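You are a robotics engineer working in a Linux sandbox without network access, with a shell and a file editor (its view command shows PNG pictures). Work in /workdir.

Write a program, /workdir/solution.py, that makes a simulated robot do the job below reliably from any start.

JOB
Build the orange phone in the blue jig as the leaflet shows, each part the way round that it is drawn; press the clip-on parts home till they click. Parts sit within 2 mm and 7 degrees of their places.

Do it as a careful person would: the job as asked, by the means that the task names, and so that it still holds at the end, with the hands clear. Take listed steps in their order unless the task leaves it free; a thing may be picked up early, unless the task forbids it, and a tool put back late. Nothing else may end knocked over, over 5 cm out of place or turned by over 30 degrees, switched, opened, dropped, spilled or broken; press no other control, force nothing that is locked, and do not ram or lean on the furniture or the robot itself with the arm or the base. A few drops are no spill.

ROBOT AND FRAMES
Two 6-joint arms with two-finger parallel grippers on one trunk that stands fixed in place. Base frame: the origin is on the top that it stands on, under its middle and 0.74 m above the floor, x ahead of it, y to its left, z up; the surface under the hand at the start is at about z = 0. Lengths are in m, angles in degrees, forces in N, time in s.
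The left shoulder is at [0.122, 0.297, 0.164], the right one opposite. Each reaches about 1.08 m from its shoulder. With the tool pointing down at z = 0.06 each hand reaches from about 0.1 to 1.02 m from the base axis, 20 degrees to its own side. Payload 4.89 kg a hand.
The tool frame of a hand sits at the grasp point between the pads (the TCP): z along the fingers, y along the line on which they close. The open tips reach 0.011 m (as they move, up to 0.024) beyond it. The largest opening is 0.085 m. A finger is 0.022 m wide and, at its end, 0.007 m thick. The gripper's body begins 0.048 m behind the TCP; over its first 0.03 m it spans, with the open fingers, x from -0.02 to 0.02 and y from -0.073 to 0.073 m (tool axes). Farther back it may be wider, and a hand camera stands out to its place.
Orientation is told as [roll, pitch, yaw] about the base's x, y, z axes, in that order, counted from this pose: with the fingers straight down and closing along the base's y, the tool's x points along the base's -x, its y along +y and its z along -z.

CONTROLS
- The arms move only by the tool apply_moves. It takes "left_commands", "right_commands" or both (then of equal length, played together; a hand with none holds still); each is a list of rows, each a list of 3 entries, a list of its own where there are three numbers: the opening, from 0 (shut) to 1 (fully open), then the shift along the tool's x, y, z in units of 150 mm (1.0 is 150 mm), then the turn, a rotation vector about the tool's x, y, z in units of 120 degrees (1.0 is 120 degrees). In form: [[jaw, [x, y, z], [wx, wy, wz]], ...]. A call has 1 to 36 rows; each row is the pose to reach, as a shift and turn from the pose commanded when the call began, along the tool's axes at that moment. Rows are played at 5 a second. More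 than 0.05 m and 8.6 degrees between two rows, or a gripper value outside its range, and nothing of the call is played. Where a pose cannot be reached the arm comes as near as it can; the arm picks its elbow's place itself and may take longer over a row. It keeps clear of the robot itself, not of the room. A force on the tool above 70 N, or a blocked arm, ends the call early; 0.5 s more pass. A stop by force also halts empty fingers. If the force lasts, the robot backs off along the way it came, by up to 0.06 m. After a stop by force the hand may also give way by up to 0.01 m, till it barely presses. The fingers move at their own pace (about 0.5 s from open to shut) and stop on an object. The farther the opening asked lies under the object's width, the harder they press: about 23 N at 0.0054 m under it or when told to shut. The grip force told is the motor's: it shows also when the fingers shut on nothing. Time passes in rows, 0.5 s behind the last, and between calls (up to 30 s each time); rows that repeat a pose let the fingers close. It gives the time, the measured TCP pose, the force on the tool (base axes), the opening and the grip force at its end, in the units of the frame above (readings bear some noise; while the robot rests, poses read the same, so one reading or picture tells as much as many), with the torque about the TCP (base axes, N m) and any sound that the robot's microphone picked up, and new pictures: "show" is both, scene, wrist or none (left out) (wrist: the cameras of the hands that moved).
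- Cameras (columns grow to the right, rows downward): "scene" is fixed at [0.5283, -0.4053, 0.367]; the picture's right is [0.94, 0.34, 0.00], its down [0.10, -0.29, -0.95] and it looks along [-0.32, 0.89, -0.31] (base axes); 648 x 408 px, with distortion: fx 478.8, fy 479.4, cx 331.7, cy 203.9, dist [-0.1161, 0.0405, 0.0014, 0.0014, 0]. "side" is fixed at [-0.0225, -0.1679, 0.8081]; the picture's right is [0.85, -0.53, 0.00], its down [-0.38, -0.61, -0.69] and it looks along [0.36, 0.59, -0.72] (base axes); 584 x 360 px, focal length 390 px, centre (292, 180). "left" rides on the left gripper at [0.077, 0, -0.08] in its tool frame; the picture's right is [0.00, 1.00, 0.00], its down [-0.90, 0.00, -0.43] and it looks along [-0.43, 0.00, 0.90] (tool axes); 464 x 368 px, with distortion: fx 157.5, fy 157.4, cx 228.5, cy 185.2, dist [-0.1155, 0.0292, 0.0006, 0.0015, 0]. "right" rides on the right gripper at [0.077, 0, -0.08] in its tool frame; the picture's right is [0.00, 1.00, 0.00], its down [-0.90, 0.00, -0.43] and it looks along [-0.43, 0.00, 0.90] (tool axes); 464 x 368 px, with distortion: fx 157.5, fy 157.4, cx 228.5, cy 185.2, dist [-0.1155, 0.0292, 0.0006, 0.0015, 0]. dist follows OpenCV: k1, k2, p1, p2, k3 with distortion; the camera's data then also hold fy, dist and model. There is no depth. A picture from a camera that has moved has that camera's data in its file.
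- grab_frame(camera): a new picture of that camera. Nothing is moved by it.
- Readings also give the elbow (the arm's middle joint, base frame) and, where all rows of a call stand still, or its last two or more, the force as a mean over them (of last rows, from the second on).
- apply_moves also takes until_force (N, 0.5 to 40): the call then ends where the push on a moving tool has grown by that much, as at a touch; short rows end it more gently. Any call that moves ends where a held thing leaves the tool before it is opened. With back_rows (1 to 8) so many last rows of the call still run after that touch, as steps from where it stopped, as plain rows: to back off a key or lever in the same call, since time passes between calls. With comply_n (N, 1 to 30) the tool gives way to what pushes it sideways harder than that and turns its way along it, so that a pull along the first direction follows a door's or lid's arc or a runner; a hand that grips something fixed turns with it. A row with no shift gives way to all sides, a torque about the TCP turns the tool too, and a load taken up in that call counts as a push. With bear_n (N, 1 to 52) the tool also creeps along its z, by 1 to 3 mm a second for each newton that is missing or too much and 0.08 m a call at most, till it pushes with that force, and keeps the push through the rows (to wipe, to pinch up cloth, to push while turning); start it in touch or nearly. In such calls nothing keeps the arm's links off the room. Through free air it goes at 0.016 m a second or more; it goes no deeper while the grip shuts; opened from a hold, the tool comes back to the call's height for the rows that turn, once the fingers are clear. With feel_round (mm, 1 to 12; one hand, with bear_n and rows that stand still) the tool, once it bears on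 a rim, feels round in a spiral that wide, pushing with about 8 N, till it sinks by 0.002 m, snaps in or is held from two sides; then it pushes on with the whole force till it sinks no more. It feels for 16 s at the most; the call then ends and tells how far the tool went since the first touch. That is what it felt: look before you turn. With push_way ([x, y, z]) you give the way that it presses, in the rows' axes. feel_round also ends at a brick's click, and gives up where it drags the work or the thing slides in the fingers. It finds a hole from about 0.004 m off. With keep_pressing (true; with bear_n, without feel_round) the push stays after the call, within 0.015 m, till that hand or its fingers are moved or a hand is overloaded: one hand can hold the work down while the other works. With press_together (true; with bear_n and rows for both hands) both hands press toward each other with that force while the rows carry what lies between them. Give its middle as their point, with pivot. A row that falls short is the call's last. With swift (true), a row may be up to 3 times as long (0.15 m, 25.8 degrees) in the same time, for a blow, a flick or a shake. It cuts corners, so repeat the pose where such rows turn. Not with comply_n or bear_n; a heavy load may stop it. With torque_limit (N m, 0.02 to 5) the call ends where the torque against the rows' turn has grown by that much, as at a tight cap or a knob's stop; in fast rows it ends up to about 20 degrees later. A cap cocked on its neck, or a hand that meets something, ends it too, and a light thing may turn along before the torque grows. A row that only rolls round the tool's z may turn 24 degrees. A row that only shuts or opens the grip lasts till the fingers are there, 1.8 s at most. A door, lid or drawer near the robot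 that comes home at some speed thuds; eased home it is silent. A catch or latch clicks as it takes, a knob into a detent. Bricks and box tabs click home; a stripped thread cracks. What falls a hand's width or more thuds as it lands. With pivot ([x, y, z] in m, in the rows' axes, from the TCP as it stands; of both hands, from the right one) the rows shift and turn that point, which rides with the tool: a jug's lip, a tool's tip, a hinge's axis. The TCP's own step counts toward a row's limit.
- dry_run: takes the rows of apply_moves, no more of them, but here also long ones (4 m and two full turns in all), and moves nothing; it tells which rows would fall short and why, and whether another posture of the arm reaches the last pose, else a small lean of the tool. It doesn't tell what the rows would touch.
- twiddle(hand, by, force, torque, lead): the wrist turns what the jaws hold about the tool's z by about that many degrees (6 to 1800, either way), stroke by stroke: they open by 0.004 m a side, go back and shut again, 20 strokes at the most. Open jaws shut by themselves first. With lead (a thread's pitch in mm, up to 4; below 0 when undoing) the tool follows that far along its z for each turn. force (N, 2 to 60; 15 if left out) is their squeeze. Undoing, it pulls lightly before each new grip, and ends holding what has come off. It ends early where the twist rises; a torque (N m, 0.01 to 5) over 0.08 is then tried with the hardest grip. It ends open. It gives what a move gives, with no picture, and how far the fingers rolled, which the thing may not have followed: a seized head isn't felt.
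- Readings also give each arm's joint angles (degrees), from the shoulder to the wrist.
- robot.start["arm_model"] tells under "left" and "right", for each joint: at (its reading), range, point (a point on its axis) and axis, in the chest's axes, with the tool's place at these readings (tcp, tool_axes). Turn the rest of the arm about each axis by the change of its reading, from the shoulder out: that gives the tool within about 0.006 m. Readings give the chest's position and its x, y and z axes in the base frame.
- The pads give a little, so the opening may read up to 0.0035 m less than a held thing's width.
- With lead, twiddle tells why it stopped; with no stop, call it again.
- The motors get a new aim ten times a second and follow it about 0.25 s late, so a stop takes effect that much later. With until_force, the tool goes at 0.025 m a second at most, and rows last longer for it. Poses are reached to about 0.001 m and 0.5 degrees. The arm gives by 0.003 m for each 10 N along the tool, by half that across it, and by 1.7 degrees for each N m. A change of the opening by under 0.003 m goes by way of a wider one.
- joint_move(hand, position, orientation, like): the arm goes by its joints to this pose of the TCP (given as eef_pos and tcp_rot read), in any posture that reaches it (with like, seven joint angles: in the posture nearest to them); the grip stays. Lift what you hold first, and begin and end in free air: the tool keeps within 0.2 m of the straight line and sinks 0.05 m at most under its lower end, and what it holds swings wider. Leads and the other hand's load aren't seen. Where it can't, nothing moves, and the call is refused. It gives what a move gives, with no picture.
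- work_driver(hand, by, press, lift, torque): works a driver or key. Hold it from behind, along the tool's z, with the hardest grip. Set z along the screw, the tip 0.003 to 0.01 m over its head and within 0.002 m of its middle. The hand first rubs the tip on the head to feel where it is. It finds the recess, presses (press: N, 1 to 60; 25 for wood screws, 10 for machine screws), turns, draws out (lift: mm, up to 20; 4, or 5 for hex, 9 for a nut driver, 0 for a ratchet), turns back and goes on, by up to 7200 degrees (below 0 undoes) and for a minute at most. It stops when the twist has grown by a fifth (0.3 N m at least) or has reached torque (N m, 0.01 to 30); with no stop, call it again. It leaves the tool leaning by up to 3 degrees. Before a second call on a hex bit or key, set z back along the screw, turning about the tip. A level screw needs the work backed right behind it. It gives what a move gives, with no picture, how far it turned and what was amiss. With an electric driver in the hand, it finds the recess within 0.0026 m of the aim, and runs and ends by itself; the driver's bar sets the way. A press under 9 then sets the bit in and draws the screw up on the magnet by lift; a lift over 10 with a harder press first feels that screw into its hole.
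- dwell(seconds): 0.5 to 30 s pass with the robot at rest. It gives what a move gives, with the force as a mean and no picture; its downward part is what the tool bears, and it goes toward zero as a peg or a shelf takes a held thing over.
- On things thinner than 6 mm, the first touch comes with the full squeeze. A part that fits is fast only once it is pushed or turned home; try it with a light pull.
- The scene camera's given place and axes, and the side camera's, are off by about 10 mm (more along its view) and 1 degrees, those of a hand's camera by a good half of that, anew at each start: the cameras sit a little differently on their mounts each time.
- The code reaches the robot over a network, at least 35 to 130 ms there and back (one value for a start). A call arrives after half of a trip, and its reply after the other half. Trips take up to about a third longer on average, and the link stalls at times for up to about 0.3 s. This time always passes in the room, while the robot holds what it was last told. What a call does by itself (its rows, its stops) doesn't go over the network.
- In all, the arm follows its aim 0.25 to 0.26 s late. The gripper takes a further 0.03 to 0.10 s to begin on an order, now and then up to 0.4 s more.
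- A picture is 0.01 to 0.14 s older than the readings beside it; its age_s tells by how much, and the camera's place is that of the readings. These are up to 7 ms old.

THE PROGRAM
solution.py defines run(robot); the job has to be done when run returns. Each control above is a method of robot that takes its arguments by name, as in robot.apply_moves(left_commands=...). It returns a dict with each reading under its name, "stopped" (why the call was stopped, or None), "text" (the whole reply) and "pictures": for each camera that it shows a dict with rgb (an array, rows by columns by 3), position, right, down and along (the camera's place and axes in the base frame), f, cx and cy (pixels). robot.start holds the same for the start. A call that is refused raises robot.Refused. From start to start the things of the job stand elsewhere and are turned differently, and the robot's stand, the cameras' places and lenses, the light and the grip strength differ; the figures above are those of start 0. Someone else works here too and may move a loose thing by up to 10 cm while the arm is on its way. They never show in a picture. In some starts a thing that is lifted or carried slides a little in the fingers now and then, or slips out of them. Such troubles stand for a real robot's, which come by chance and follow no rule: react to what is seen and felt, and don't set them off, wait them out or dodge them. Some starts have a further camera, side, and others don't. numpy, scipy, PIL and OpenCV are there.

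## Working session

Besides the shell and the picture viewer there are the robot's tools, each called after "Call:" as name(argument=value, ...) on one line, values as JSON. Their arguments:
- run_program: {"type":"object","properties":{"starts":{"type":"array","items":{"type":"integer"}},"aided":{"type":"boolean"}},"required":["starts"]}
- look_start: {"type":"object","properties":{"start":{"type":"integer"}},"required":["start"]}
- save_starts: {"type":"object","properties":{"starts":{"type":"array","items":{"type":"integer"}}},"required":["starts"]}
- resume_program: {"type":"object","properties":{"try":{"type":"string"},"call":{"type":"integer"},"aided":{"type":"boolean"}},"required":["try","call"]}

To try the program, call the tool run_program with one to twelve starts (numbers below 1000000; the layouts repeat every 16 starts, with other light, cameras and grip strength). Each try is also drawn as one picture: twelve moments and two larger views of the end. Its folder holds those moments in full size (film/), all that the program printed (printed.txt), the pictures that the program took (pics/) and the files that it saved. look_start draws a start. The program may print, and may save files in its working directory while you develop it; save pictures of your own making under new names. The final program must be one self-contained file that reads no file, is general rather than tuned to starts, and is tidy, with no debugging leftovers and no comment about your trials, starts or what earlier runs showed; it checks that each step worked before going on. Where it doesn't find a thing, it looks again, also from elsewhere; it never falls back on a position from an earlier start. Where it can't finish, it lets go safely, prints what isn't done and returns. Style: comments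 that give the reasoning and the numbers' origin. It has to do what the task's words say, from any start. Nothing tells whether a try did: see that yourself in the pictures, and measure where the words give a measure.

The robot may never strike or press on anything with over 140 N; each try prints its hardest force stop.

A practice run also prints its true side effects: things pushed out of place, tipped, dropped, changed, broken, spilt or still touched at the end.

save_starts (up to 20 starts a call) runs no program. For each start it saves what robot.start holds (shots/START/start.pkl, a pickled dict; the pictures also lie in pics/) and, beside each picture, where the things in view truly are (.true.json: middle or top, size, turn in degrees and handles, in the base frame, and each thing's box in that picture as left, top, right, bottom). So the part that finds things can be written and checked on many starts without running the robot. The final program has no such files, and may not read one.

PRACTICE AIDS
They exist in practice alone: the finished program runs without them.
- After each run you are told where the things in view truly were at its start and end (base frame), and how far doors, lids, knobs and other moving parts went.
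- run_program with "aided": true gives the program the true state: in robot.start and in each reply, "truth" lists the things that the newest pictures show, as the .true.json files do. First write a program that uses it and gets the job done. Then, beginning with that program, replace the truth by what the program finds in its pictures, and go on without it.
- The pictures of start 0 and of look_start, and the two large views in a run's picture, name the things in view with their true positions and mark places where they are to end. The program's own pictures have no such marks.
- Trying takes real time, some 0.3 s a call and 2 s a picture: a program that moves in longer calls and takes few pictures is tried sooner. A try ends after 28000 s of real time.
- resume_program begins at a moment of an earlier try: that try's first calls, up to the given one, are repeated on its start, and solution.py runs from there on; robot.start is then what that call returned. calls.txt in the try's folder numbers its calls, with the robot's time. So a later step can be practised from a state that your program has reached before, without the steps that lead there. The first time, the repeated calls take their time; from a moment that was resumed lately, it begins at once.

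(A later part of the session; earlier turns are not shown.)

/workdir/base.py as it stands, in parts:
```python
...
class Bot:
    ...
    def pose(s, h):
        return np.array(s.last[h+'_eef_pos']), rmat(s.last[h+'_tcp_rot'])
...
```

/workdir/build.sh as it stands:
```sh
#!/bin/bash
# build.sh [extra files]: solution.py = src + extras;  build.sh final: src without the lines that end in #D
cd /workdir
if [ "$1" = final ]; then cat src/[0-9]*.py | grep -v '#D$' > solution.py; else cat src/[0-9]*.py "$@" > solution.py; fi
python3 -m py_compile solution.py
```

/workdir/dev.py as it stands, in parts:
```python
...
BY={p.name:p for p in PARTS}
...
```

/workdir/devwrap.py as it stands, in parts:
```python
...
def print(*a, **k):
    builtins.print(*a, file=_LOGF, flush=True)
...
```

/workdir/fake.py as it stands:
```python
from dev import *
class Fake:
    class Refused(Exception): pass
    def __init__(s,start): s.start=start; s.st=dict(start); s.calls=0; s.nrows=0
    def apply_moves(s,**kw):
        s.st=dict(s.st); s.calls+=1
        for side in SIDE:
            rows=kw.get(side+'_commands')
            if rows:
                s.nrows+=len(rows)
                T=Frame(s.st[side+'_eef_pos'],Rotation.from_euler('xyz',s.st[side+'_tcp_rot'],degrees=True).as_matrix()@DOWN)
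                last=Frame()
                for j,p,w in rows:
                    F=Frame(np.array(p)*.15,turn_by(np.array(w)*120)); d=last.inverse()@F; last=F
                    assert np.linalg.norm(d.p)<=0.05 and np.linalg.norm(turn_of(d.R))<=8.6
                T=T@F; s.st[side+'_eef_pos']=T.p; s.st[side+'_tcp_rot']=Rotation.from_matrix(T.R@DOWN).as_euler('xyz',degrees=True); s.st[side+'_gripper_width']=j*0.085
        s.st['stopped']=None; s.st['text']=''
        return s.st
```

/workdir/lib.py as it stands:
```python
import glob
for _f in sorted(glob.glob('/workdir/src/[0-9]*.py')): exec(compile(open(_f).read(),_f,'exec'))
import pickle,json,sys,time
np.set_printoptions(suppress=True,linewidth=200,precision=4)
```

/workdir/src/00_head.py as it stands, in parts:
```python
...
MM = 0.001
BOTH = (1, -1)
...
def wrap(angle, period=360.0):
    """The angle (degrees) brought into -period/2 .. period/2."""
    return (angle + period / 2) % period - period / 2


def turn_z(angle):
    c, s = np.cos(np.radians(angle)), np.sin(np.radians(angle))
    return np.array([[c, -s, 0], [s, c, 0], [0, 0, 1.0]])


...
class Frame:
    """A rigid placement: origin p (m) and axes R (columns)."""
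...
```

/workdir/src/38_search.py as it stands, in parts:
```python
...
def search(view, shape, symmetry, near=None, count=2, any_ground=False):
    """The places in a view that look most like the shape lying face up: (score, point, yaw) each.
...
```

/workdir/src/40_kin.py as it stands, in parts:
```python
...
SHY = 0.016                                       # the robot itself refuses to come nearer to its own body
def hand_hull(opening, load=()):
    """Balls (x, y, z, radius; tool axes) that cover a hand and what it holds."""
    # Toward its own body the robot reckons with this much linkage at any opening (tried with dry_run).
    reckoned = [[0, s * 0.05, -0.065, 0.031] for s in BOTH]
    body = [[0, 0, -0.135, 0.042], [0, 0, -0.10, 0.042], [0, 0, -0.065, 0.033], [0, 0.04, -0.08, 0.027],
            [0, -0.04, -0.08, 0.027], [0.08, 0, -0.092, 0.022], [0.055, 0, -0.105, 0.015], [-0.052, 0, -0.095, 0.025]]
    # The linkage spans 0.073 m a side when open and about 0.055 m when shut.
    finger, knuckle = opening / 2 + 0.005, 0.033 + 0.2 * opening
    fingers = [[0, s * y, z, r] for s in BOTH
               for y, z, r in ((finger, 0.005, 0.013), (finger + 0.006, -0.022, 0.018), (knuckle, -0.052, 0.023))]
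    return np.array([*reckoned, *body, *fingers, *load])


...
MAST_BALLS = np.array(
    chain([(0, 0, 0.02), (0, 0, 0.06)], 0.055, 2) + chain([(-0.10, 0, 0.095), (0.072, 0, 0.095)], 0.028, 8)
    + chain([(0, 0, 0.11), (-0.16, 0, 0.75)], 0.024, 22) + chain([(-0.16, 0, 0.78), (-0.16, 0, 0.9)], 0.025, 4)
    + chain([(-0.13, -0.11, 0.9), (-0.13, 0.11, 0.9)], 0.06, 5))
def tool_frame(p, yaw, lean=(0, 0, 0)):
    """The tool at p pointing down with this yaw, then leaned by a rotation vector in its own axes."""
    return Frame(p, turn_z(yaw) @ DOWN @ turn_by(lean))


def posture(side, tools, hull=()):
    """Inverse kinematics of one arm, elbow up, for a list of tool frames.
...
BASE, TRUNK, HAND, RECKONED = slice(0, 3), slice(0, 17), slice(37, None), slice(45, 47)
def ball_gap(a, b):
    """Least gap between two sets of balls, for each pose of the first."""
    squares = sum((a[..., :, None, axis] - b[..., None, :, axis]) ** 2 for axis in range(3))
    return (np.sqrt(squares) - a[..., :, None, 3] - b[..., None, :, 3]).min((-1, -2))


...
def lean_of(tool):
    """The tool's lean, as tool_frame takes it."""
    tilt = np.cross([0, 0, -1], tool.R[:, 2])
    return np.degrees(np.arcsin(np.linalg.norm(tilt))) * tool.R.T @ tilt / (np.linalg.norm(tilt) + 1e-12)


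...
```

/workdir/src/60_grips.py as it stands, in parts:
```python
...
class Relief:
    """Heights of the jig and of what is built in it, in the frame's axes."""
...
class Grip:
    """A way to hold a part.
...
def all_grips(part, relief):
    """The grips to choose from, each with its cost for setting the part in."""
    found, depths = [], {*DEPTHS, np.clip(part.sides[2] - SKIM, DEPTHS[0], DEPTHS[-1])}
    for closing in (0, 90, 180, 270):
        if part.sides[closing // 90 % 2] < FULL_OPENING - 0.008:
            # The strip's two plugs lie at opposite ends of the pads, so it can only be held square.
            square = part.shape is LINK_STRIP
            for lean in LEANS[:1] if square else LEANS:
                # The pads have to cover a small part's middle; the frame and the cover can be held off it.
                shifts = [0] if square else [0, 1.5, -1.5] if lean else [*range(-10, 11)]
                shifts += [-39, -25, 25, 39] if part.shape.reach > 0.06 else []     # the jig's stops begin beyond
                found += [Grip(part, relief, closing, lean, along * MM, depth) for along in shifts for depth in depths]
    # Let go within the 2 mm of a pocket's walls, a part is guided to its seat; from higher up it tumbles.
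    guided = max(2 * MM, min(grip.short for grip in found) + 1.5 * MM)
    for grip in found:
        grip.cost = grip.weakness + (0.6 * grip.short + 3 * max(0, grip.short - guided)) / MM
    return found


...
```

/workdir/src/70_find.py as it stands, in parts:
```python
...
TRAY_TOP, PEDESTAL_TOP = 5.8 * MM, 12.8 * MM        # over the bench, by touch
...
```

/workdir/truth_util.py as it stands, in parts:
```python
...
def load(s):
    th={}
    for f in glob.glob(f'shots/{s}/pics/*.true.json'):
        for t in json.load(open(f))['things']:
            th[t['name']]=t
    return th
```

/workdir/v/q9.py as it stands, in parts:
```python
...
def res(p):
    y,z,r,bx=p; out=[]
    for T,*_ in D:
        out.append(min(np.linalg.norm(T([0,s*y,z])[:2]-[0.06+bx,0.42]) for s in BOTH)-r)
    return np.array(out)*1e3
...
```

```bash
cd /workdir && tail -32 runs/028_start5/solution.py; python3 -c "
import pickle; d=pickle.load(open('runs/028_start5/dry.pkl','rb')); print(len(d)); print(d[0]); print(d[-1])" | cut -c1-900
```

```text
import re
def run(robot):
    rig = Rig(robot); finder = Finder(rig); L, R = rig.hands['left'], rig.hands['right']
    out = []
    def dry(hand, tools):
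        back = hand.aim.inverse()
        rows = [[hand.jaw / FULL_OPENING, np.round(s.p / 0.15, 7).tolist(), np.round(turn_of(s.R) / 120, 7).tolist()] for s in [back @ t for t in tools]]
        r = robot.dry_run(**{hand.side + '_commands': rows})
        out.append(dict(side=hand.side, tools=[(t.p, t.R) for t in tools], text=r['text'], reply={k: v for k, v in r.items() if k not in ('pictures', 'text')}, other=(hand.other.tool.p, hand.other.tool.R)))
        return r
    L.jaw = R.jaw = 0.068
    L.go(polar_tool('left', 30, 0.32, 0.62))
    base = np.array([0.06, 0.42, 0])
    for yaw in (-90, 90, -60, -30, 0, 180, 120):
        try: R.go(tool_frame([0.3, 0.33, 0.12], yaw))
        except Trouble as t: say(yaw, t); continue
        for az in (14, -15, -50):
            for lean in (0, 22, -22, 42, -42):
                for z in (0.027, 0.045) if lean == 0 else (0.027,):
                    d = turn_z(az) @ [1, 0, 0]
                    r = dry(R, [tool_frame(base + d * (0.21 - 0.003 * k) + z * UP, yaw, (0, lean, 0)) for k in range(36)])
                    if len(out) < 3: say(r['text'][:900])
    R.go(tool_frame([0.35, -0.1, 0.3], 0))
    for yaw in (-90, 90, 0, 180, -45, 45):
        try: L.go(tool_frame([0.36, 0.45, 0.12], yaw))
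        except Trouble as t: say(yaw, t); continue
        for az in (14, 35, -15, -60):
            for lean in (0, 22, -22, 32, -32, 42, -42):
                d = turn_z(az) @ [1, 0, 0]
                dry(L, [tool_frame(base + d * (0.26 - 0.004 * k) + 0.027 * UP, yaw, (0, lean, 0)) for k in range(36)])
    pickle.dump(out, open('dry.pkl', 'wb'))
294
{'side': 'right', 'tools': [(array([0.2637621, 0.4708036, 0.027    ]), array([[-6.123234e-17,  1.000000e+00,  0.000000e+00],
       [ 1.000000e+00,  6.123234e-17,  0.000000e+00],
       [ 0.000000e+00,  0.000000e+00, -1.000000e+00]])), (array([0.26085122, 0.47007783, 0.027     ]), array([[-6.123234e-17,  1.000000e+00,  0.000000e+00],
       [ 1.000000e+00,  6.123234e-17,  0.000000e+00],
       [ 0.000000e+00,  0.000000e+00, -1.000000e+00]])), (array([0.25794033, 0.46935207, 0.027     ]), array([[-6.123234e-17,  1.000000e+00,  0.000000e+00],
       [ 1.000000e+00,  6.123234e-17,  0.000000e+00],
       [ 0.000000e+00,  0.000000e+00, -1.000000e+00]])), (array([0.25502944, 0.4686263 , 0.027     ]), array([[-6.123234e-17,  1.000000e+00,  0.000000e+00],
       [ 1.000000e+00,  6.123234e-17,  0.000000e+00],
       [ 0.000000e+00,  0.000000e+00, -1.000000e+00]])), (array([0.25211855, 0.46790054, 0.027     ]), array([[-6.123234e-17,  1.000000e+00,  0.000000e+00],
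       [ 1.000000e+00,  6.123234e-17,  0.000000e+00],
       [ 0.000000e+00,  0.000000e+00, -1.000000e+00]])), (array([0.24920767, 0.46717477, 0.027     ]), array([[-6.123234e-17,  1.000000e+00,  0.000000e+00],
       [ 1.000000e+00,  6.123234e-17,  0.000000e+00],
       [ 0.000000e+00,  0.000000e+00, -1.000000e+00]])), (array([0.24629678, 0.466449  , 0.027     ]), array([[-6.123234e-17,  1.000000e+00,  0.000000e+00],
       [ 1.000000e+00,  6.123234e-17,  0.000000e+00],
       [ 0.000000e+00,  0.000000e+00, -1.000000e+00]])), (array([0.24338589, 0.46572324, 0.027     ]), array([[-6.123234e-17,  1.000000e+00,  0.000000e+00],
       [ 1.000000e+00,  6.123234e-17,  0.000000e+00],
       [ 0.000000e+00,  0.000000e+00, -1.000000e+00]])), (array([0.24047501, 0.46499747, 0.027     ]), array([[-6.123234e-17,  1.000000e+00,  0.000000e+00],
       [ 1.000000e+00,  6.123234e-17,  0.000000e+00],
       [ 0.000000e+00,  0.000000e+00, -1.000000e+00]])), (array([0.23756412, 0.46427171, 0.027     ]), array([[-6.123234e-17,  1.000000e+00,  0.000000e+00],
       [ 1.000000e+00,  6.123234e-17,  0.000000e+00],
       [ 0.000000e+00,  0.000000e+00, -1.000000e+00]])), (array([0.23465323, 0.46354594, 0.027     ]), array([[-6.123234e-17,  1.000000e+00,  0.000000e+00],
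       [ 1.000000e+00,  6.123234e-17,  0.000000e+00],
       [ 0.000000e+00,  0.000000e+00, -1.000000e+00]])), (array([0.23174234, 0.46282018, 0.027     ]), array([[-6.123234e-17,  1.000000e+00,  0.000000e+00],
       [ 1.000000e+00,  6.123234e-17,  0.000000e+00],
       [ 0.000000e+00,  0.000000e+00, -1.000000e+00]])), (array([0.22883146, 0.46209441, 0.027     ]), array([[-6.123234e-17,  1.000000e+00,  0.000000e+00],
       [ 1.000000e+00,  6.123234e-17,  0.000000e+00],
       [ 0.000000e+00,  0.000000e+00, -1.000000e+00]])), (array([0.22592057, 0.46136864, 0.027     ]), array([[-6.123234e-17,  1.000000e+00,  0.000000e+00],
       [ 1.000000e+00,  6.123234e-17,  0.000000e+00],
       [ 0.000000e+00,  0.000000e+00, -1.000000e+00]])), (array([0.22300968, 0.46064288, 0.027     ]), array([[-6.123234e-17,  1.000000e+00,  0.000000e+00],
       [ 1.000000e+00,  6.123234e-17,  0.000000e+00],
       [ 0.000000e+00,  0.000000e+00, -1.000000e+00]])), (array([0.22009879, 0.45991711, 0.027     ]), array([[-6.123234e-17,  1.000000e+00,  0.000000e+00],
       [ 1.000000e+00,  6.123234e-17,  0.000000e+00],
       [ 0.000000e+00,  0.000000e+00, -1.000000e+00]])), (array([0.21718791, 0.45919135, 0.027     ]), array([[-6.123234e-17,  1.000000e+00,  0.000000e+00],
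       [ 1.000000e+00,  6.123234e-17,  0.000000e+00],
       [ 0.000000e+00,  0.000000e+00, -1.000000e+00]])), (array([0.21427702, 0.45846558, 0.027     ]), array([[-6.123234e-17,  1.000000e+00,  0.000000e+00],
       [ 1.000000e+00,  6.123234e-17,  0.000000e+00],
       [ 0.000000e+00,  0.000000e+00, -1.000000e+00]])), (array([0.21136613, 0.45773982, 0.027     ]), array([[-6.123234e-17,  1.000000e+00,  0.000000e+00],
       [ 1.000000e+00,  6.123234e-17,  0.000000e+00],
       [ 0.000000e+00,  0.000000e+00, -1.000000e+00]])), (array([0.20845525, 0.45701405, 0.027     ]), array([[-6.123234e-17,  1.000000e+00,  0.000000e+00],
       [ 1.000000e+00,  6.123234e-17,  0.000000e+00],
       [ 0.000000e+00,  0.000000e+00, -1.000000e+00]])), (array([0.20554436, 0.45628828, 0.027     ]), array([[-6.123234e-17,  1.000000e+00,  0.000000e+00],
       [ 1.000000e+00,  6.123234e-17,  0.000000e+00],
       [ 0.000000e+00,  0.000000e+00, -1.000000e+00]])), (array([0.20263347, 0.45556252, 0.027     ]), array([[-6.123234e-17,  1.000000e+00,  0.000000e+00],
       [ 1.000000e+00,  6.123234e-17,  0.000000e+00],
       [ 0.000000e+00,  0.000000e+00, -1.000000e+00]])), (array([0.19972258, 0.45483675, 0.027     ]), array([[-6.123234e-17,  1.000000e+00,  0.000000e+00],
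       [ 1.000000e+00,  6.123234e-17,  0.000000e+00],
       [ 0.000000e+00,  0.000000e+00, -1.000000e+00]])), (array([0.1968117 , 0.45411099, 0.027     ]), array([[-6.123234e-17,  1.000000e+00,  0.000000e+00],
       [ 1.000000e+00,  6.123234e-17,  0.000000e+00],
       [ 0.000000e+00,  0.000000e+00, -1.000000e+00]])), (array([0.19390081, 0.45338522, 0.027     ]), array([[-6.123234e-17,  1.000000e+00,  0.000000e+00],
       [ 1.000000e+00,  6.123234e-17,  0.000000e+00],
       [ 0.000000e+00,  0.000000e+00, -1.000000e+00]])), (array([0.19098992, 0.45265946, 0.027     ]), array([[-6.123234e-17,  1.000000e+00,  0.000000e+00],
       [ 1.000000e+00,  6.123234e-17,  0.000000e+00],
       [ 0.000000e+00,  0.000000e+00, -1.000000e+00]])), (array([0.18807904, 0.45193369, 0.027     ]), array([[-6.123234e-17,  1.000000e+00,  0.000000e+00],
       [ 1.000000e+00,  6.123234e-17,  0.000000e+00],
       [ 0.000000e+00,  0.000000e+00, -1.000000e+00]])), (array([0.18516815, 0.45120792, 0.027     ]), array([[-6.123234e-17,  1.000000e+00,  0.000000e+00],
       [ 1.000000e+00,  6.123234e-17,  0.000000e+00],
       [ 0.000000e+00,  0.000000e+00, -1.000000e+00]])), (array([0.18225726, 0.45048216, 0.027     ]), array([[-6.123234e-17,  1.000000e+00,  0.000000e+00],
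       [ 1.000000e+00,  6.123234e-17,  0.000000e+00],
       [ 0.000000e+00,  0.000000e+00, -1.000000e+00]])), (array([0.17934637, 0.44975639, 0.027     ]), array([[-6.123234e-17,  1.000000e+00,  0.000000e+00],
       [ 1.000000e+00,  6.123234e-17,  0.000000e+00],
       [ 0.000000e+00,  0.000000e+00, -1.000000e+00]])), (array([0.17643549, 0.44903063, 0.027     ]), array([[-6.123234e-17,  1.000000e+00,  0.000000e+00],
       [ 1.000000e+00,  6.123234e-17,  0.000000e+00],
       [ 0.000000e+00,  0.000000e+00, -1.000000e+00]])), (array([0.1735246 , 0.44830486, 0.027     ]), array([[-6.123234e-17,  1.000000e+00,  0.000000e+00],
       [ 1.000000e+00,  6.123234e-17,  0.000000e+00],
       [ 0.000000e+00,  0.000000e+00, -1.000000e+00]])), (array([0.17061371, 0.4475791 , 0.027     ]), array([[-6.123234e-17,  1.000000e+00,  0.000000e+00],
       [ 1.000000e+00,  6.123234e-17,  0.000000e+00],
       [ 0.000000e+00,  0.000000e+00, -1.000000e+00]])), (array([0.16770283, 0.44685333, 0.027     ]), array([[-6.123234e-17,  1.000000e+00,  0.000000e+00],
       [ 1.000000e+00,  6.123234e-17,  0.000000e+00],
       [ 0.000000e+00,  0.000000e+00, -1.000000e+00]])), (array([0.16479194, 0.44612756, 0.027     ]), array([[-6.123234e-17,  1.000000e+00,  0.000000e+00],
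       [ 1.000000e+00,  6.123234e-17,  0.000000e+00],
       [ 0.000000e+00,  0.000000e+00, -1.000000e+00]])), (array([0.16188105, 0.4454018 , 0.027     ]), array([[-6.123234e-17,  1.000000e+00,  0.000000e+00],
       [ 1.000000e+00,  6.123234e-17,  0.000000e+00],
       [ 0.000000e+00,  0.000000e+00, -1.000000e+00]]))], 'text': 'right hand would fall short: row 5, 6, 7, 8, 9, 10, 11, 12, 13, 14, 15, 16, 17, 18, 19, 20, 21, 22, 23, 24, 25, 26, 27, 28, 29, 30, 31, 32, 33, 34, 35, 36 (row 5: the arm would meet the other arm; short by 0.005 m and 0.0 degrees; no clear posture reaches the last pose from here)', 'reply': {'stopped': None, 'right hand would fall short': 'row 5, 6, 7, 8, 9, 10, 11, 12, 13, 14, 15, 16, 17, 18, 19, 20, 21, 22, 23, 24, 25, 26, 27, 28, 29, 30, 31, 32, 33, 34, 35, 36 (row 5: the arm would meet the other arm; short by 0.005 m and 0.0 degrees; no clear posture reaches the last pose from here)'}, 'other': (array([0.40348589, 0.46382464, 0.61928576]), array([[-0.86689543, -0.49847942,  0.00325306],
       [-0.49848698,  0.8668945 , -0.00215601],
       [-0.00174533, -0.00349065, -0.99999238]]))}
{'side': 'left', 'tools': [(array([0.19     , 0.1948334, 0.027    ]), array([[-0.52548275, -0.70710678,  0.47314679],
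       [-0.52548275,  0.70710678,  0.47314679],
       [-0.66913061,  0.        , -0.74314483]])), (array([0.188    , 0.1982975, 0.027    ]), array([[-0.52548275, -0.70710678,  0.47314679],
       [-0.52548275,  0.70710678,  0.47314679],
       [-0.66913061,  0.        , -0.74314483]])), (array([0.186    , 0.2017616, 0.027    ]), array([[-0.52548275, -0.70710678,  0.47314679],
       [-0.52548275,  0.70710678,  0.47314679],
       [-0.66913061,  0.        , -0.74314483]])), (array([0.184    , 0.2052257, 0.027    ]), array([[-0.52548275, -0.70710678,  0.47314679],
       [-0.52548275,  0.70710678,  0.47314679],
       [-0.66913061,  0.        , -0.74314483]])), (array([0.182    , 0.2086898, 0.027    ]), array([[-0.52548275, -0.70710678,  0.47314679],
       [-0.52548275,  0.70710678,  0.47314679],
       [-0.66913061,  0.        , -0.74314483]])), (array([0.18     , 0.2121539, 0.027    ]), array([[-0.52548275, -0.70710678,  0.47314679],
       [-0.52548275,  0.70710678,  0.47314679],
       [-0.66913061,  0.        , -0.74314483]])), (array([0.178   , 0.215618, 0.027   ]), array([[-0.52548275, -0.70710678,  0.47314679],
       [-0.52548275,  0.70710678,  0.47314679],
       [-0.66913061,  0.        , -0.74314483]])), (array([0.176     , 0.21908211, 0.027     ]), array([[-0.52548275, -0.70710678,  0.47314679],
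       [-0.52548275,  0.70710678,  0.47314679],
       [-0.66913061,  0.        , -0.74314483]])), (array([0.174     , 0.22254621, 0.027     ]), array([[-0.52548275, -0.70710678,  0.47314679],
       [-0.52548275,  0.70710678,  0.47314679],
       [-0.66913061,  0.        , -0.74314483]])), (array([0.172     , 0.22601031, 0.027     ]), array([[-0.52548275, -0.70710678,  0.47314679],
       [-0.52548275,  0.70710678,  0.47314679],
       [-0.66913061,  0.        , -0.74314483]])), (array([0.17      , 0.22947441, 0.027     ]), array([[-0.52548275, -0.70710678,  0.47314679],
       [-0.52548275,  0.70710678,  0.47314679],
       [-0.66913061,  0.        , -0.74314483]])), (array([0.168     , 0.23293851, 0.027     ]), array([[-0.52548275, -0.70710678,  0.47314679],
       [-0.52548275,  0.70710678,  0.47314679],
       [-0.66913061,  0.        , -0.74314483]])), (array([0.166     , 0.23640261, 0.027     ]), array([[-0.52548275, -0.70710678,  0.47314679],
       [-0.52548275,  0.70710678,  0.47314679],
       [-0.66913061,  0.        , -0.74314483]])), (array([0.164     , 0.23986672, 0.027     ]), array([[-0.52548275, -0.70710678,  0.47314679],
       [-0.52548275,  0.70710678,  0.47314679],
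       [-0.66913061,  0.        , -0.74314483]])), (array([0.162     , 0.24333082, 0.027     ]), array([[-0.52548275, -0.70710678,  0.47314679],
       [-0.52548275,  0.70710678,  0.47314679],
       [-0.66913061,  0.        , -0.74314483]])), (array([0.16      , 0.24679492, 0.027     ]), array([[-0.52548275, -0.70710678,  0.47314679],
       [-0.52548275,  0.70710678,  0.47314679],
       [-0.66913061,  0.        , -0.74314483]])), (array([0.158     , 0.25025902, 0.027     ]), array([[-0.52548275, -0.70710678,  0.47314679],
       [-0.52548275,  0.70710678,  0.47314679],
       [-0.66913061,  0.        , -0.74314483]])), (array([0.156     , 0.25372312, 0.027     ]), array([[-0.52548275, -0.70710678,  0.47314679],
       [-0.52548275,  0.70710678,  0.47314679],
       [-0.66913061,  0.        , -0.74314483]])), (array([0.154     , 0.25718722, 0.027     ]), array([[-0.52548275, -0.70710678,  0.47314679],
       [-0.52548275,  0.70710678,  0.47314679],
       [-0.66913061,  0.        , -0.74314483]])), (array([0.152     , 0.26065133, 0.027     ]), array([[-0.52548275, -0.70710678,  0.47314679],
       [-0.52548275,  0.70710678,  0.47314679],
       [-0.66913061,  0.        , -0.74314483]])), (array([0.15      , 0.26411543, 0.027     ]), array([[-0.52548275, -0.70710678,  0.47314679],
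       [-0.52548275,  0.70710678,  0.47314679],
       [-0.66913061,  0.        , -0.74314483]])), (array([0.148     , 0.26757953, 0.027     ]), array([[-0.52548275, -0.70710678,  0.47314679],
       [-0.52548275,  0.70710678,  0.47314679],
       [-0.66913061,  0.        , -0.74314483]])), (array([0.146     , 0.27104363, 0.027     ]), array([[-0.52548275, -0.70710678,  0.47314679],
       [-0.52548275,  0.70710678,  0.47314679],
       [-0.66913061,  0.        , -0.74314483]])), (array([0.144     , 0.27450773, 0.027     ]), array([[-0.52548275, -0.70710678,  0.47314679],
       [-0.52548275,  0.70710678,  0.47314679],
       [-0.66913061,  0.        , -0.74314483]])), (array([0.142     , 0.27797183, 0.027     ]), array([[-0.52548275, -0.70710678,  0.47314679],
       [-0.52548275,  0.70710678,  0.47314679],
       [-0.66913061,  0.        , -0.74314483]])), (array([0.14      , 0.28143594, 0.027     ]), array([[-0.52548275, -0.70710678,  0.47314679],
       [-0.52548275,  0.70710678,  0.47314679],
       [-0.66913061,  0.        , -0.74314483]])), (array([0.138     , 0.28490004, 0.027     ]), array([[-0.52548275, -0.70710678,  0.47314679],
       [-0.52548275,  0.70710678,  0.47314679],
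       [-0.66913061,  0.        , -0.74314483]])), (array([0.136     , 0.28836414, 0.027     ]), array([[-0.52548275, -0.70710678,  0.47314679],
       [-0.52548275,  0.70710678,  0.47314679],
       [-0.66913061,  0.        , -0.74314483]])), (array([0.134     , 0.29182824, 0.027     ]), array([[-0.52548275, -0.70710678,  0.47314679],
       [-0.52548275,  0.70710678,  0.47314679],
       [-0.66913061,  0.        , -0.74314483]])), (array([0.132     , 0.29529234, 0.027     ]), array([[-0.52548275, -0.70710678,  0.47314679],
       [-0.52548275,  0.70710678,  0.47314679],
       [-0.66913061,  0.        , -0.74314483]])), (array([0.13      , 0.29875644, 0.027     ]), array([[-0.52548275, -0.70710678,  0.47314679],
       [-0.52548275,  0.70710678,  0.47314679],
       [-0.66913061,  0.        , -0.74314483]])), (array([0.128     , 0.30222055, 0.027     ]), array([[-0.52548275, -0.70710678,  0.47314679],
       [-0.52548275,  0.70710678,  0.47314679],
       [-0.66913061,  0.        , -0.74314483]])), (array([0.126     , 0.30568465, 0.027     ]), array([[-0.52548275, -0.70710678,  0.47314679],
       [-0.52548275,  0.70710678,  0.47314679],
       [-0.66913061,  0.        , -0.74314483]])), (array([0.124     , 0.30914875, 0.027     ]), array([[-0.52548275, -0.70710678,  0.47314679],
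       [-0.52548275,  0.70710678,  0.47314679],
       [-0.66913061,  0.        , -0.74314483]])), (array([0.122     , 0.31261285, 0.027     ]), array([[-0.52548275, -0.70710678,  0.47314679],
       [-0.52548275,  0.70710678,  0.47314679],
       [-0.66913061,  0.        , -0.74314483]])), (array([0.12      , 0.31607695, 0.027     ]), array([[-0.52548275, -0.70710678,  0.47314679],
       [-0.52548275,  0.70710678,  0.47314679],
       [-0.66913061,  0.        , -0.74314483]]))], 'text': "left hand would fall short: row 1, 2, 3, 4, 5, 6, 7, 8, 9, 10, 11, 12, 13, 14, 15, 16, 17, 18, 19, 20, 21, 22, 23, 24, 25, 26, 27, 28, 29, 30, 31, 32, 33, 34, 35, 36 (row 1: the arm would meet the robot's body; short by 0.201 m and 26.0 degrees; no clear posture reaches the last pose from here)", 'reply': {'stopped': None, 'left hand would fall short': "row 1, 2, 3, 4, 5, 6, 7, 8, 9, 10, 11, 12, 13, 14, 15, 16, 17, 18, 19, 20, 21, 22, 23, 24, 25, 26, 27, 28, 29, 30, 31, 32, 33, 34, 35, 36 (row 1: the arm would meet the robot's body; short by 0.201 m and 26.0 degrees; no clear posture reaches the last pose from here)"}, 'other': (array([ 0.34838967, -0.10024996,  0.3006894 ]), array([[-0.99999695,  0.00173923, -0.00175141],
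       [ 0.00174533,  0.9999924 , -0.0034876 ],
       [ 0.00174533, -0.00349065, -0.99999238]]))}
```

```bash
cd /workdir && cat > v/q10.py <<'EOF'
src=open('/workdir/v/q9.py').read().split('def res(p)')[0]; exec(src)
E=[];O=[]
for d in pickle.load(open('runs/028_start5/dry.pkl','rb')):
    m=re.search(r"\(row (\d+): ([^;]*);",d['text'])
    if m and 'body' in m.group(2) and int(m.group(1))>2:
        k=int(m.group(1))-1; a,b=d['tools'][k-1],d['tools'][k]
        (E if d['side']=='right' else O).append(Frame((a[0]+b[0])/2,a[1]))
ALL=[d[0] for d in D]+E; print(len(E),len(O))
base=posture('left',[tool_frame([0.4,0.4,0.3],0)])[0][0][BASE]
def gaps(hull,T,side='right'):
    b=posture(side,T,hull)[0]
    return ball_gap(b[:,HAND],base if side=='right' else b[:,TRUNK])-SHY
h=hand_hull(0.068)
print('now other',np.percentile(gaps(h,ALL)*1e3,[0,10,25,50,75,90,100]).round(0))
print('now own',np.percentile(gaps(h,O,'left')*1e3,[0,10,25,50,75,90,100]).round(0))
for y,z,r in ((0.06,-0.058,0.029),(0.07,-0.056,0.0185),(0.07,-0.056,0.02),(0.082,-0.056,0.009),(0.075,-0.056,0.015)):
    h2=h.copy(); h2[:2]=[[0,y,z,r],[0,-y,z,r]]
    g=gaps(h2,ALL)*1e3
    print(y,z,r,'029',np.percentile(g[:len(D)],[0,10,50,90,100]).round(0),'028',np.percentile(g[len(D):],[0,10,25,50,75,90,100]).round(0),'own',np.percentile(gaps(h2,O,'left')*1e3,[0,25,50,75,90,100]).round(0))
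g=gaps(h2,E)*1e3
for T,x in zip(E,g):
    if x>4: print(T.p.round(3),round(wrap(T.yaw+180)),lean_of(T).round(0),round(x))
EOF
python3 v/q10.py | cut -c1-200 | head -50
```

```text
70
23 82
now other [-7. -2.  5.  8.  9. 10. 17.]
now own [-23. -10.  -4.   7.   7.   9.  13.]
0.06 -0.058 0.029 029 [-8. -3.  1.  3.  5.] 028 [-9. -7. -4.  4. 10. 12. 12.] own [-23.  -4.   7.   7.   9.  13.]
0.07 -0.056 0.0185 029 [-4.  0.  2.  5.  7.] 028 [-7. -5. -1.  7. 10. 12. 15.] own [-23.  -4.   7.   7.   9.  13.]
0.07 -0.056 0.02 029 [-6. -1.  1.  3.  5.] 028 [-9. -5. -2.  6. 10. 12. 13.] own [-23.  -4.   7.   7.   9.  13.]
0.082 -0.056 0.009 029 [-4. -1.  1.  4.  5.] 028 [-8. -5.  1.  7. 10. 12. 17.] own [-23.  -4.   7.   7.   9.  13.]
0.075 -0.056 0.015 029 [-5. -0.  1.  4.  6.] 028 [-8. -5. -1.  7. 10. 12. 15.] own [-23.  -4.   7.   7.   9.  13.]
[0.21  0.457 0.027] -60 [ 0. 42. -0.] 15
[0.19  0.452 0.027] -30 [ 0. 42.  0.] 11
[0.172 0.39  0.027] 0 [ 0. 42.  0.] 12
[0.146 0.318 0.027] 0 [ 0. 22.  0.] 9
[0.146 0.318 0.027] 0 [ 0. 42.  0.] 7
[0.172 0.39  0.027] -180 [  0. -42.  -0.] 12
[0.146 0.318 0.027] -180 [ -0. -22.   0.] 9
[0.146 0.318 0.027] -180 [  0. -42.  -0.] 7
[0.216 0.459 0.027] 120 [ -0. -22.   0.] 7
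[0.21  0.457 0.027] 120 [  0. -42.  -0.] 15
[0.201 0.382 0.027] 120 [0. 0. 0.] 7
[0.198 0.383 0.045] 120 [0. 0. 0.] 5
[0.189 0.385 0.027] 120 [ -0. -22.   0.] 11
[0.13  0.336 0.027] 120 [  0. -42.  -0.] 10
```

```bash
cd /workdir && cat > v/q11.py <<'EOF'
import sys; sys.path.insert(0,'/workdir')
from dev import *
part=BY['phone frame']; pose=Frame([0.213,0.458,PEDESTAL_TOP],turn_z(-90))
T=pose@Grip(part,Relief([]),90,12,39*MM,6*MM).tool
b,slack,hd,roll=posture('right',[T],hand_hull(0.068)); b=b[0]
G=np.linalg.norm(b[:,None,:3]-MAST_BALLS[None,:,:3],axis=2)-b[:,None,3]-MAST_BALLS[None,:,3]
for k in np.argsort(G.ravel())[:4]:
    i,j=np.unravel_index(k,G.shape); print(i,b[i].round(3),j,MAST_BALLS[j].round(3),G[i,j].round(4))
print(hd,roll,slack)
EOF
python3 v/q11.py
```

```text
17 [0.036 0.003 0.327 0.062] 16 [-0.046  0.     0.293  0.024] 0.0025
17 [0.036 0.003 0.327 0.062] 17 [-0.053  0.     0.323  0.024] 0.0035
17 [0.036 0.003 0.327 0.062] 15 [-0.038  0.     0.262  0.024] 0.0121
17 [0.036 0.003 0.327 0.062] 18 [-0.061  0.     0.354  0.024] 0.0148
[-71.3246] [161.7052] [12.2948]
```

View /workdir/shots/5/pics/000_scene.png

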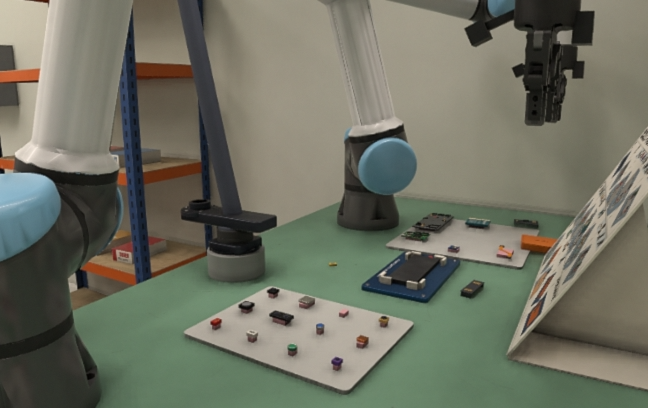

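```bash
cd /workdir && cat > v/ed.py <<'EOF'
def sub(path, old, new):
    path='/workdir/src/'+path if '/' not in path else path
    s=open(path).read(); assert s.count(old)==1,(path,old[:80],s.count(old)); open(path,'w').write(s.replace(old,new))
EOF
python3 - <<'EOF'
import sys; sys.path.insert(0,'/workdir/v')
from ed import *
sub('40_kin.py','''    # Toward its own body the robot reckons with this much linkage at any opening (tried with dry_run).
    reckoned = [[0, s * 0.05, -0.065, 0.031] for s in BOTH]''','''    # Toward its own body the robot reckons with the open linkage at any opening, as dry_run tells.
    reckoned = [[0, s * 0.07, -0.056, 0.02] for s in BOTH]''')
sub('40_kin.py','(-0.16, 0, 0.75)], 0.024, 22)','(-0.16, 0, 0.75)], 0.02, 30)')
EOF
./build.sh; (python3 v/reach.py 4 5 13 15 3 12 0 1 > v/r1.txt 2>&1 &  python3 v/reach.py 2 6 7 8 9 10 11 14 > v/r2.txt 2>&1; wait); cat v/r1.txt v/r2.txt | grep -v "port board\|^--"
```

```text
 4 phone frame        [0.217 0.455] right c270 l-12 d2.4 short 2.5 extra 9.8  
 4 main board         [0.215 0.328] right c270 l0 d3.6 short 0.8 extra 0.5   TROUBLE no clear way for the right arm to [0.248 0.397 0.068]
 4 large bracket      [0.062 0.267] right c90 l-12 d6.0 short 0.0 extra 1.4  
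 5 phone frame        [0.213 0.458] right c270 l-12 d2.4 short 2.5 extra 10.5  
13 phone frame        [0.225 0.588] left  c270 l12 d6.0 short 0.0 extra 1.1  
13 loudspeaker        [ 0.12  -0.064] right c270 l-12 d3.6 short 0.8 extra 1.3  
13 main board         [0.204 0.462] left  c180 l32 d2.4 short 5.8 extra 7.2 FERRY 
13 main camera        [ 0.108 -0.003] right c0 l42 d3.6 short 2.0 extra 4.3  
13 square shield      [0.169 0.008] right c270 l0 d3.3 short 1.2 extra 1.7  
15 loudspeaker        [ 0.208 -0.394] right c180 l32 d3.6 short 1.0 extra 2.1  
15 main camera        [ 0.183 -0.338] left  c0 l-22 d3.6 short 2.3 extra 1.8  
12 loudspeaker        [ 0.261 -0.329] left  c90 l0 d3.6 short 0.6 extra 0.5   TROUBLE no clear way for the left arm to [ 0.314 -0.385  0.068]
 0 main camera        [0.18  0.276] left  c0 l-12 d3.6 short 2.2 extra 1.2  
 0 card reader        [0.614 0.176] right c180 l-22 d3.2 short 1.6 extra 4.2  
 2 headphone jack     [ 0.121 -0.313] left  c90 l-32 d3.6 short 1.0 extra 2.3  
 6 phone frame        [0.216 0.386] right c90 l0 d6.0 short 0.0 extra 2.5  
 7 headphone jack     [0.161 0.022] left  c0 l-12 d3.6 short 1.1 extra 1.4  
 7 main board         [0.215 0.549] left  c90 l-32 d3.6 short 1.2 extra 2.0  
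 7 card reader        [0.144 0.292] right c180 l-32 d3.2 short 1.6 extra 3.6  
 8 loudspeaker        [ 0.237 -0.312] left  c90 l0 d3.6 short 0.6 extra 0.4   TROUBLE no clear way for the left arm to [ 0.237 -0.389  0.068]
11 headphone jack     [ 0.188 -0.374] right c0 l-32 d3.6 short 1.0 extra 2.3  
14 main board         [0.137 0.588] left  c90 l-22 d3.6 short 1.1 extra 1.6  
14 card reader        [0.251 0.531] left  c180 l12 d3.2 short 1.4 extra 1.0  
```

```bash
cd /workdir && python3 - <<'EOF'
import sys; sys.path.insert(0,'/workdir/v')
from ed import *
sub('60_grips.py',"shifts += [-39, -25, 25, 39] if part.shape.reach > 0.06 else []     # the jig's stops begin beyond","shifts += [-39, -31, -20, 20, 31, 39] if part.shape.reach > 0.06 else []")
EOF
./build.sh; python3 v/reach.py 4 5 6 | grep frame; ./build.sh devwrap.py
```

```text
 4 phone frame        [0.217 0.455] right c270 l-12 d2.4 short 2.5 extra 9.8  
 5 phone frame        [0.213 0.458] right c270 l-12 d2.4 short 2.5 extra 10.5  
 6 phone frame        [0.216 0.386] right c90 l0 d6.0 short 0.0 extra 2.5  
```

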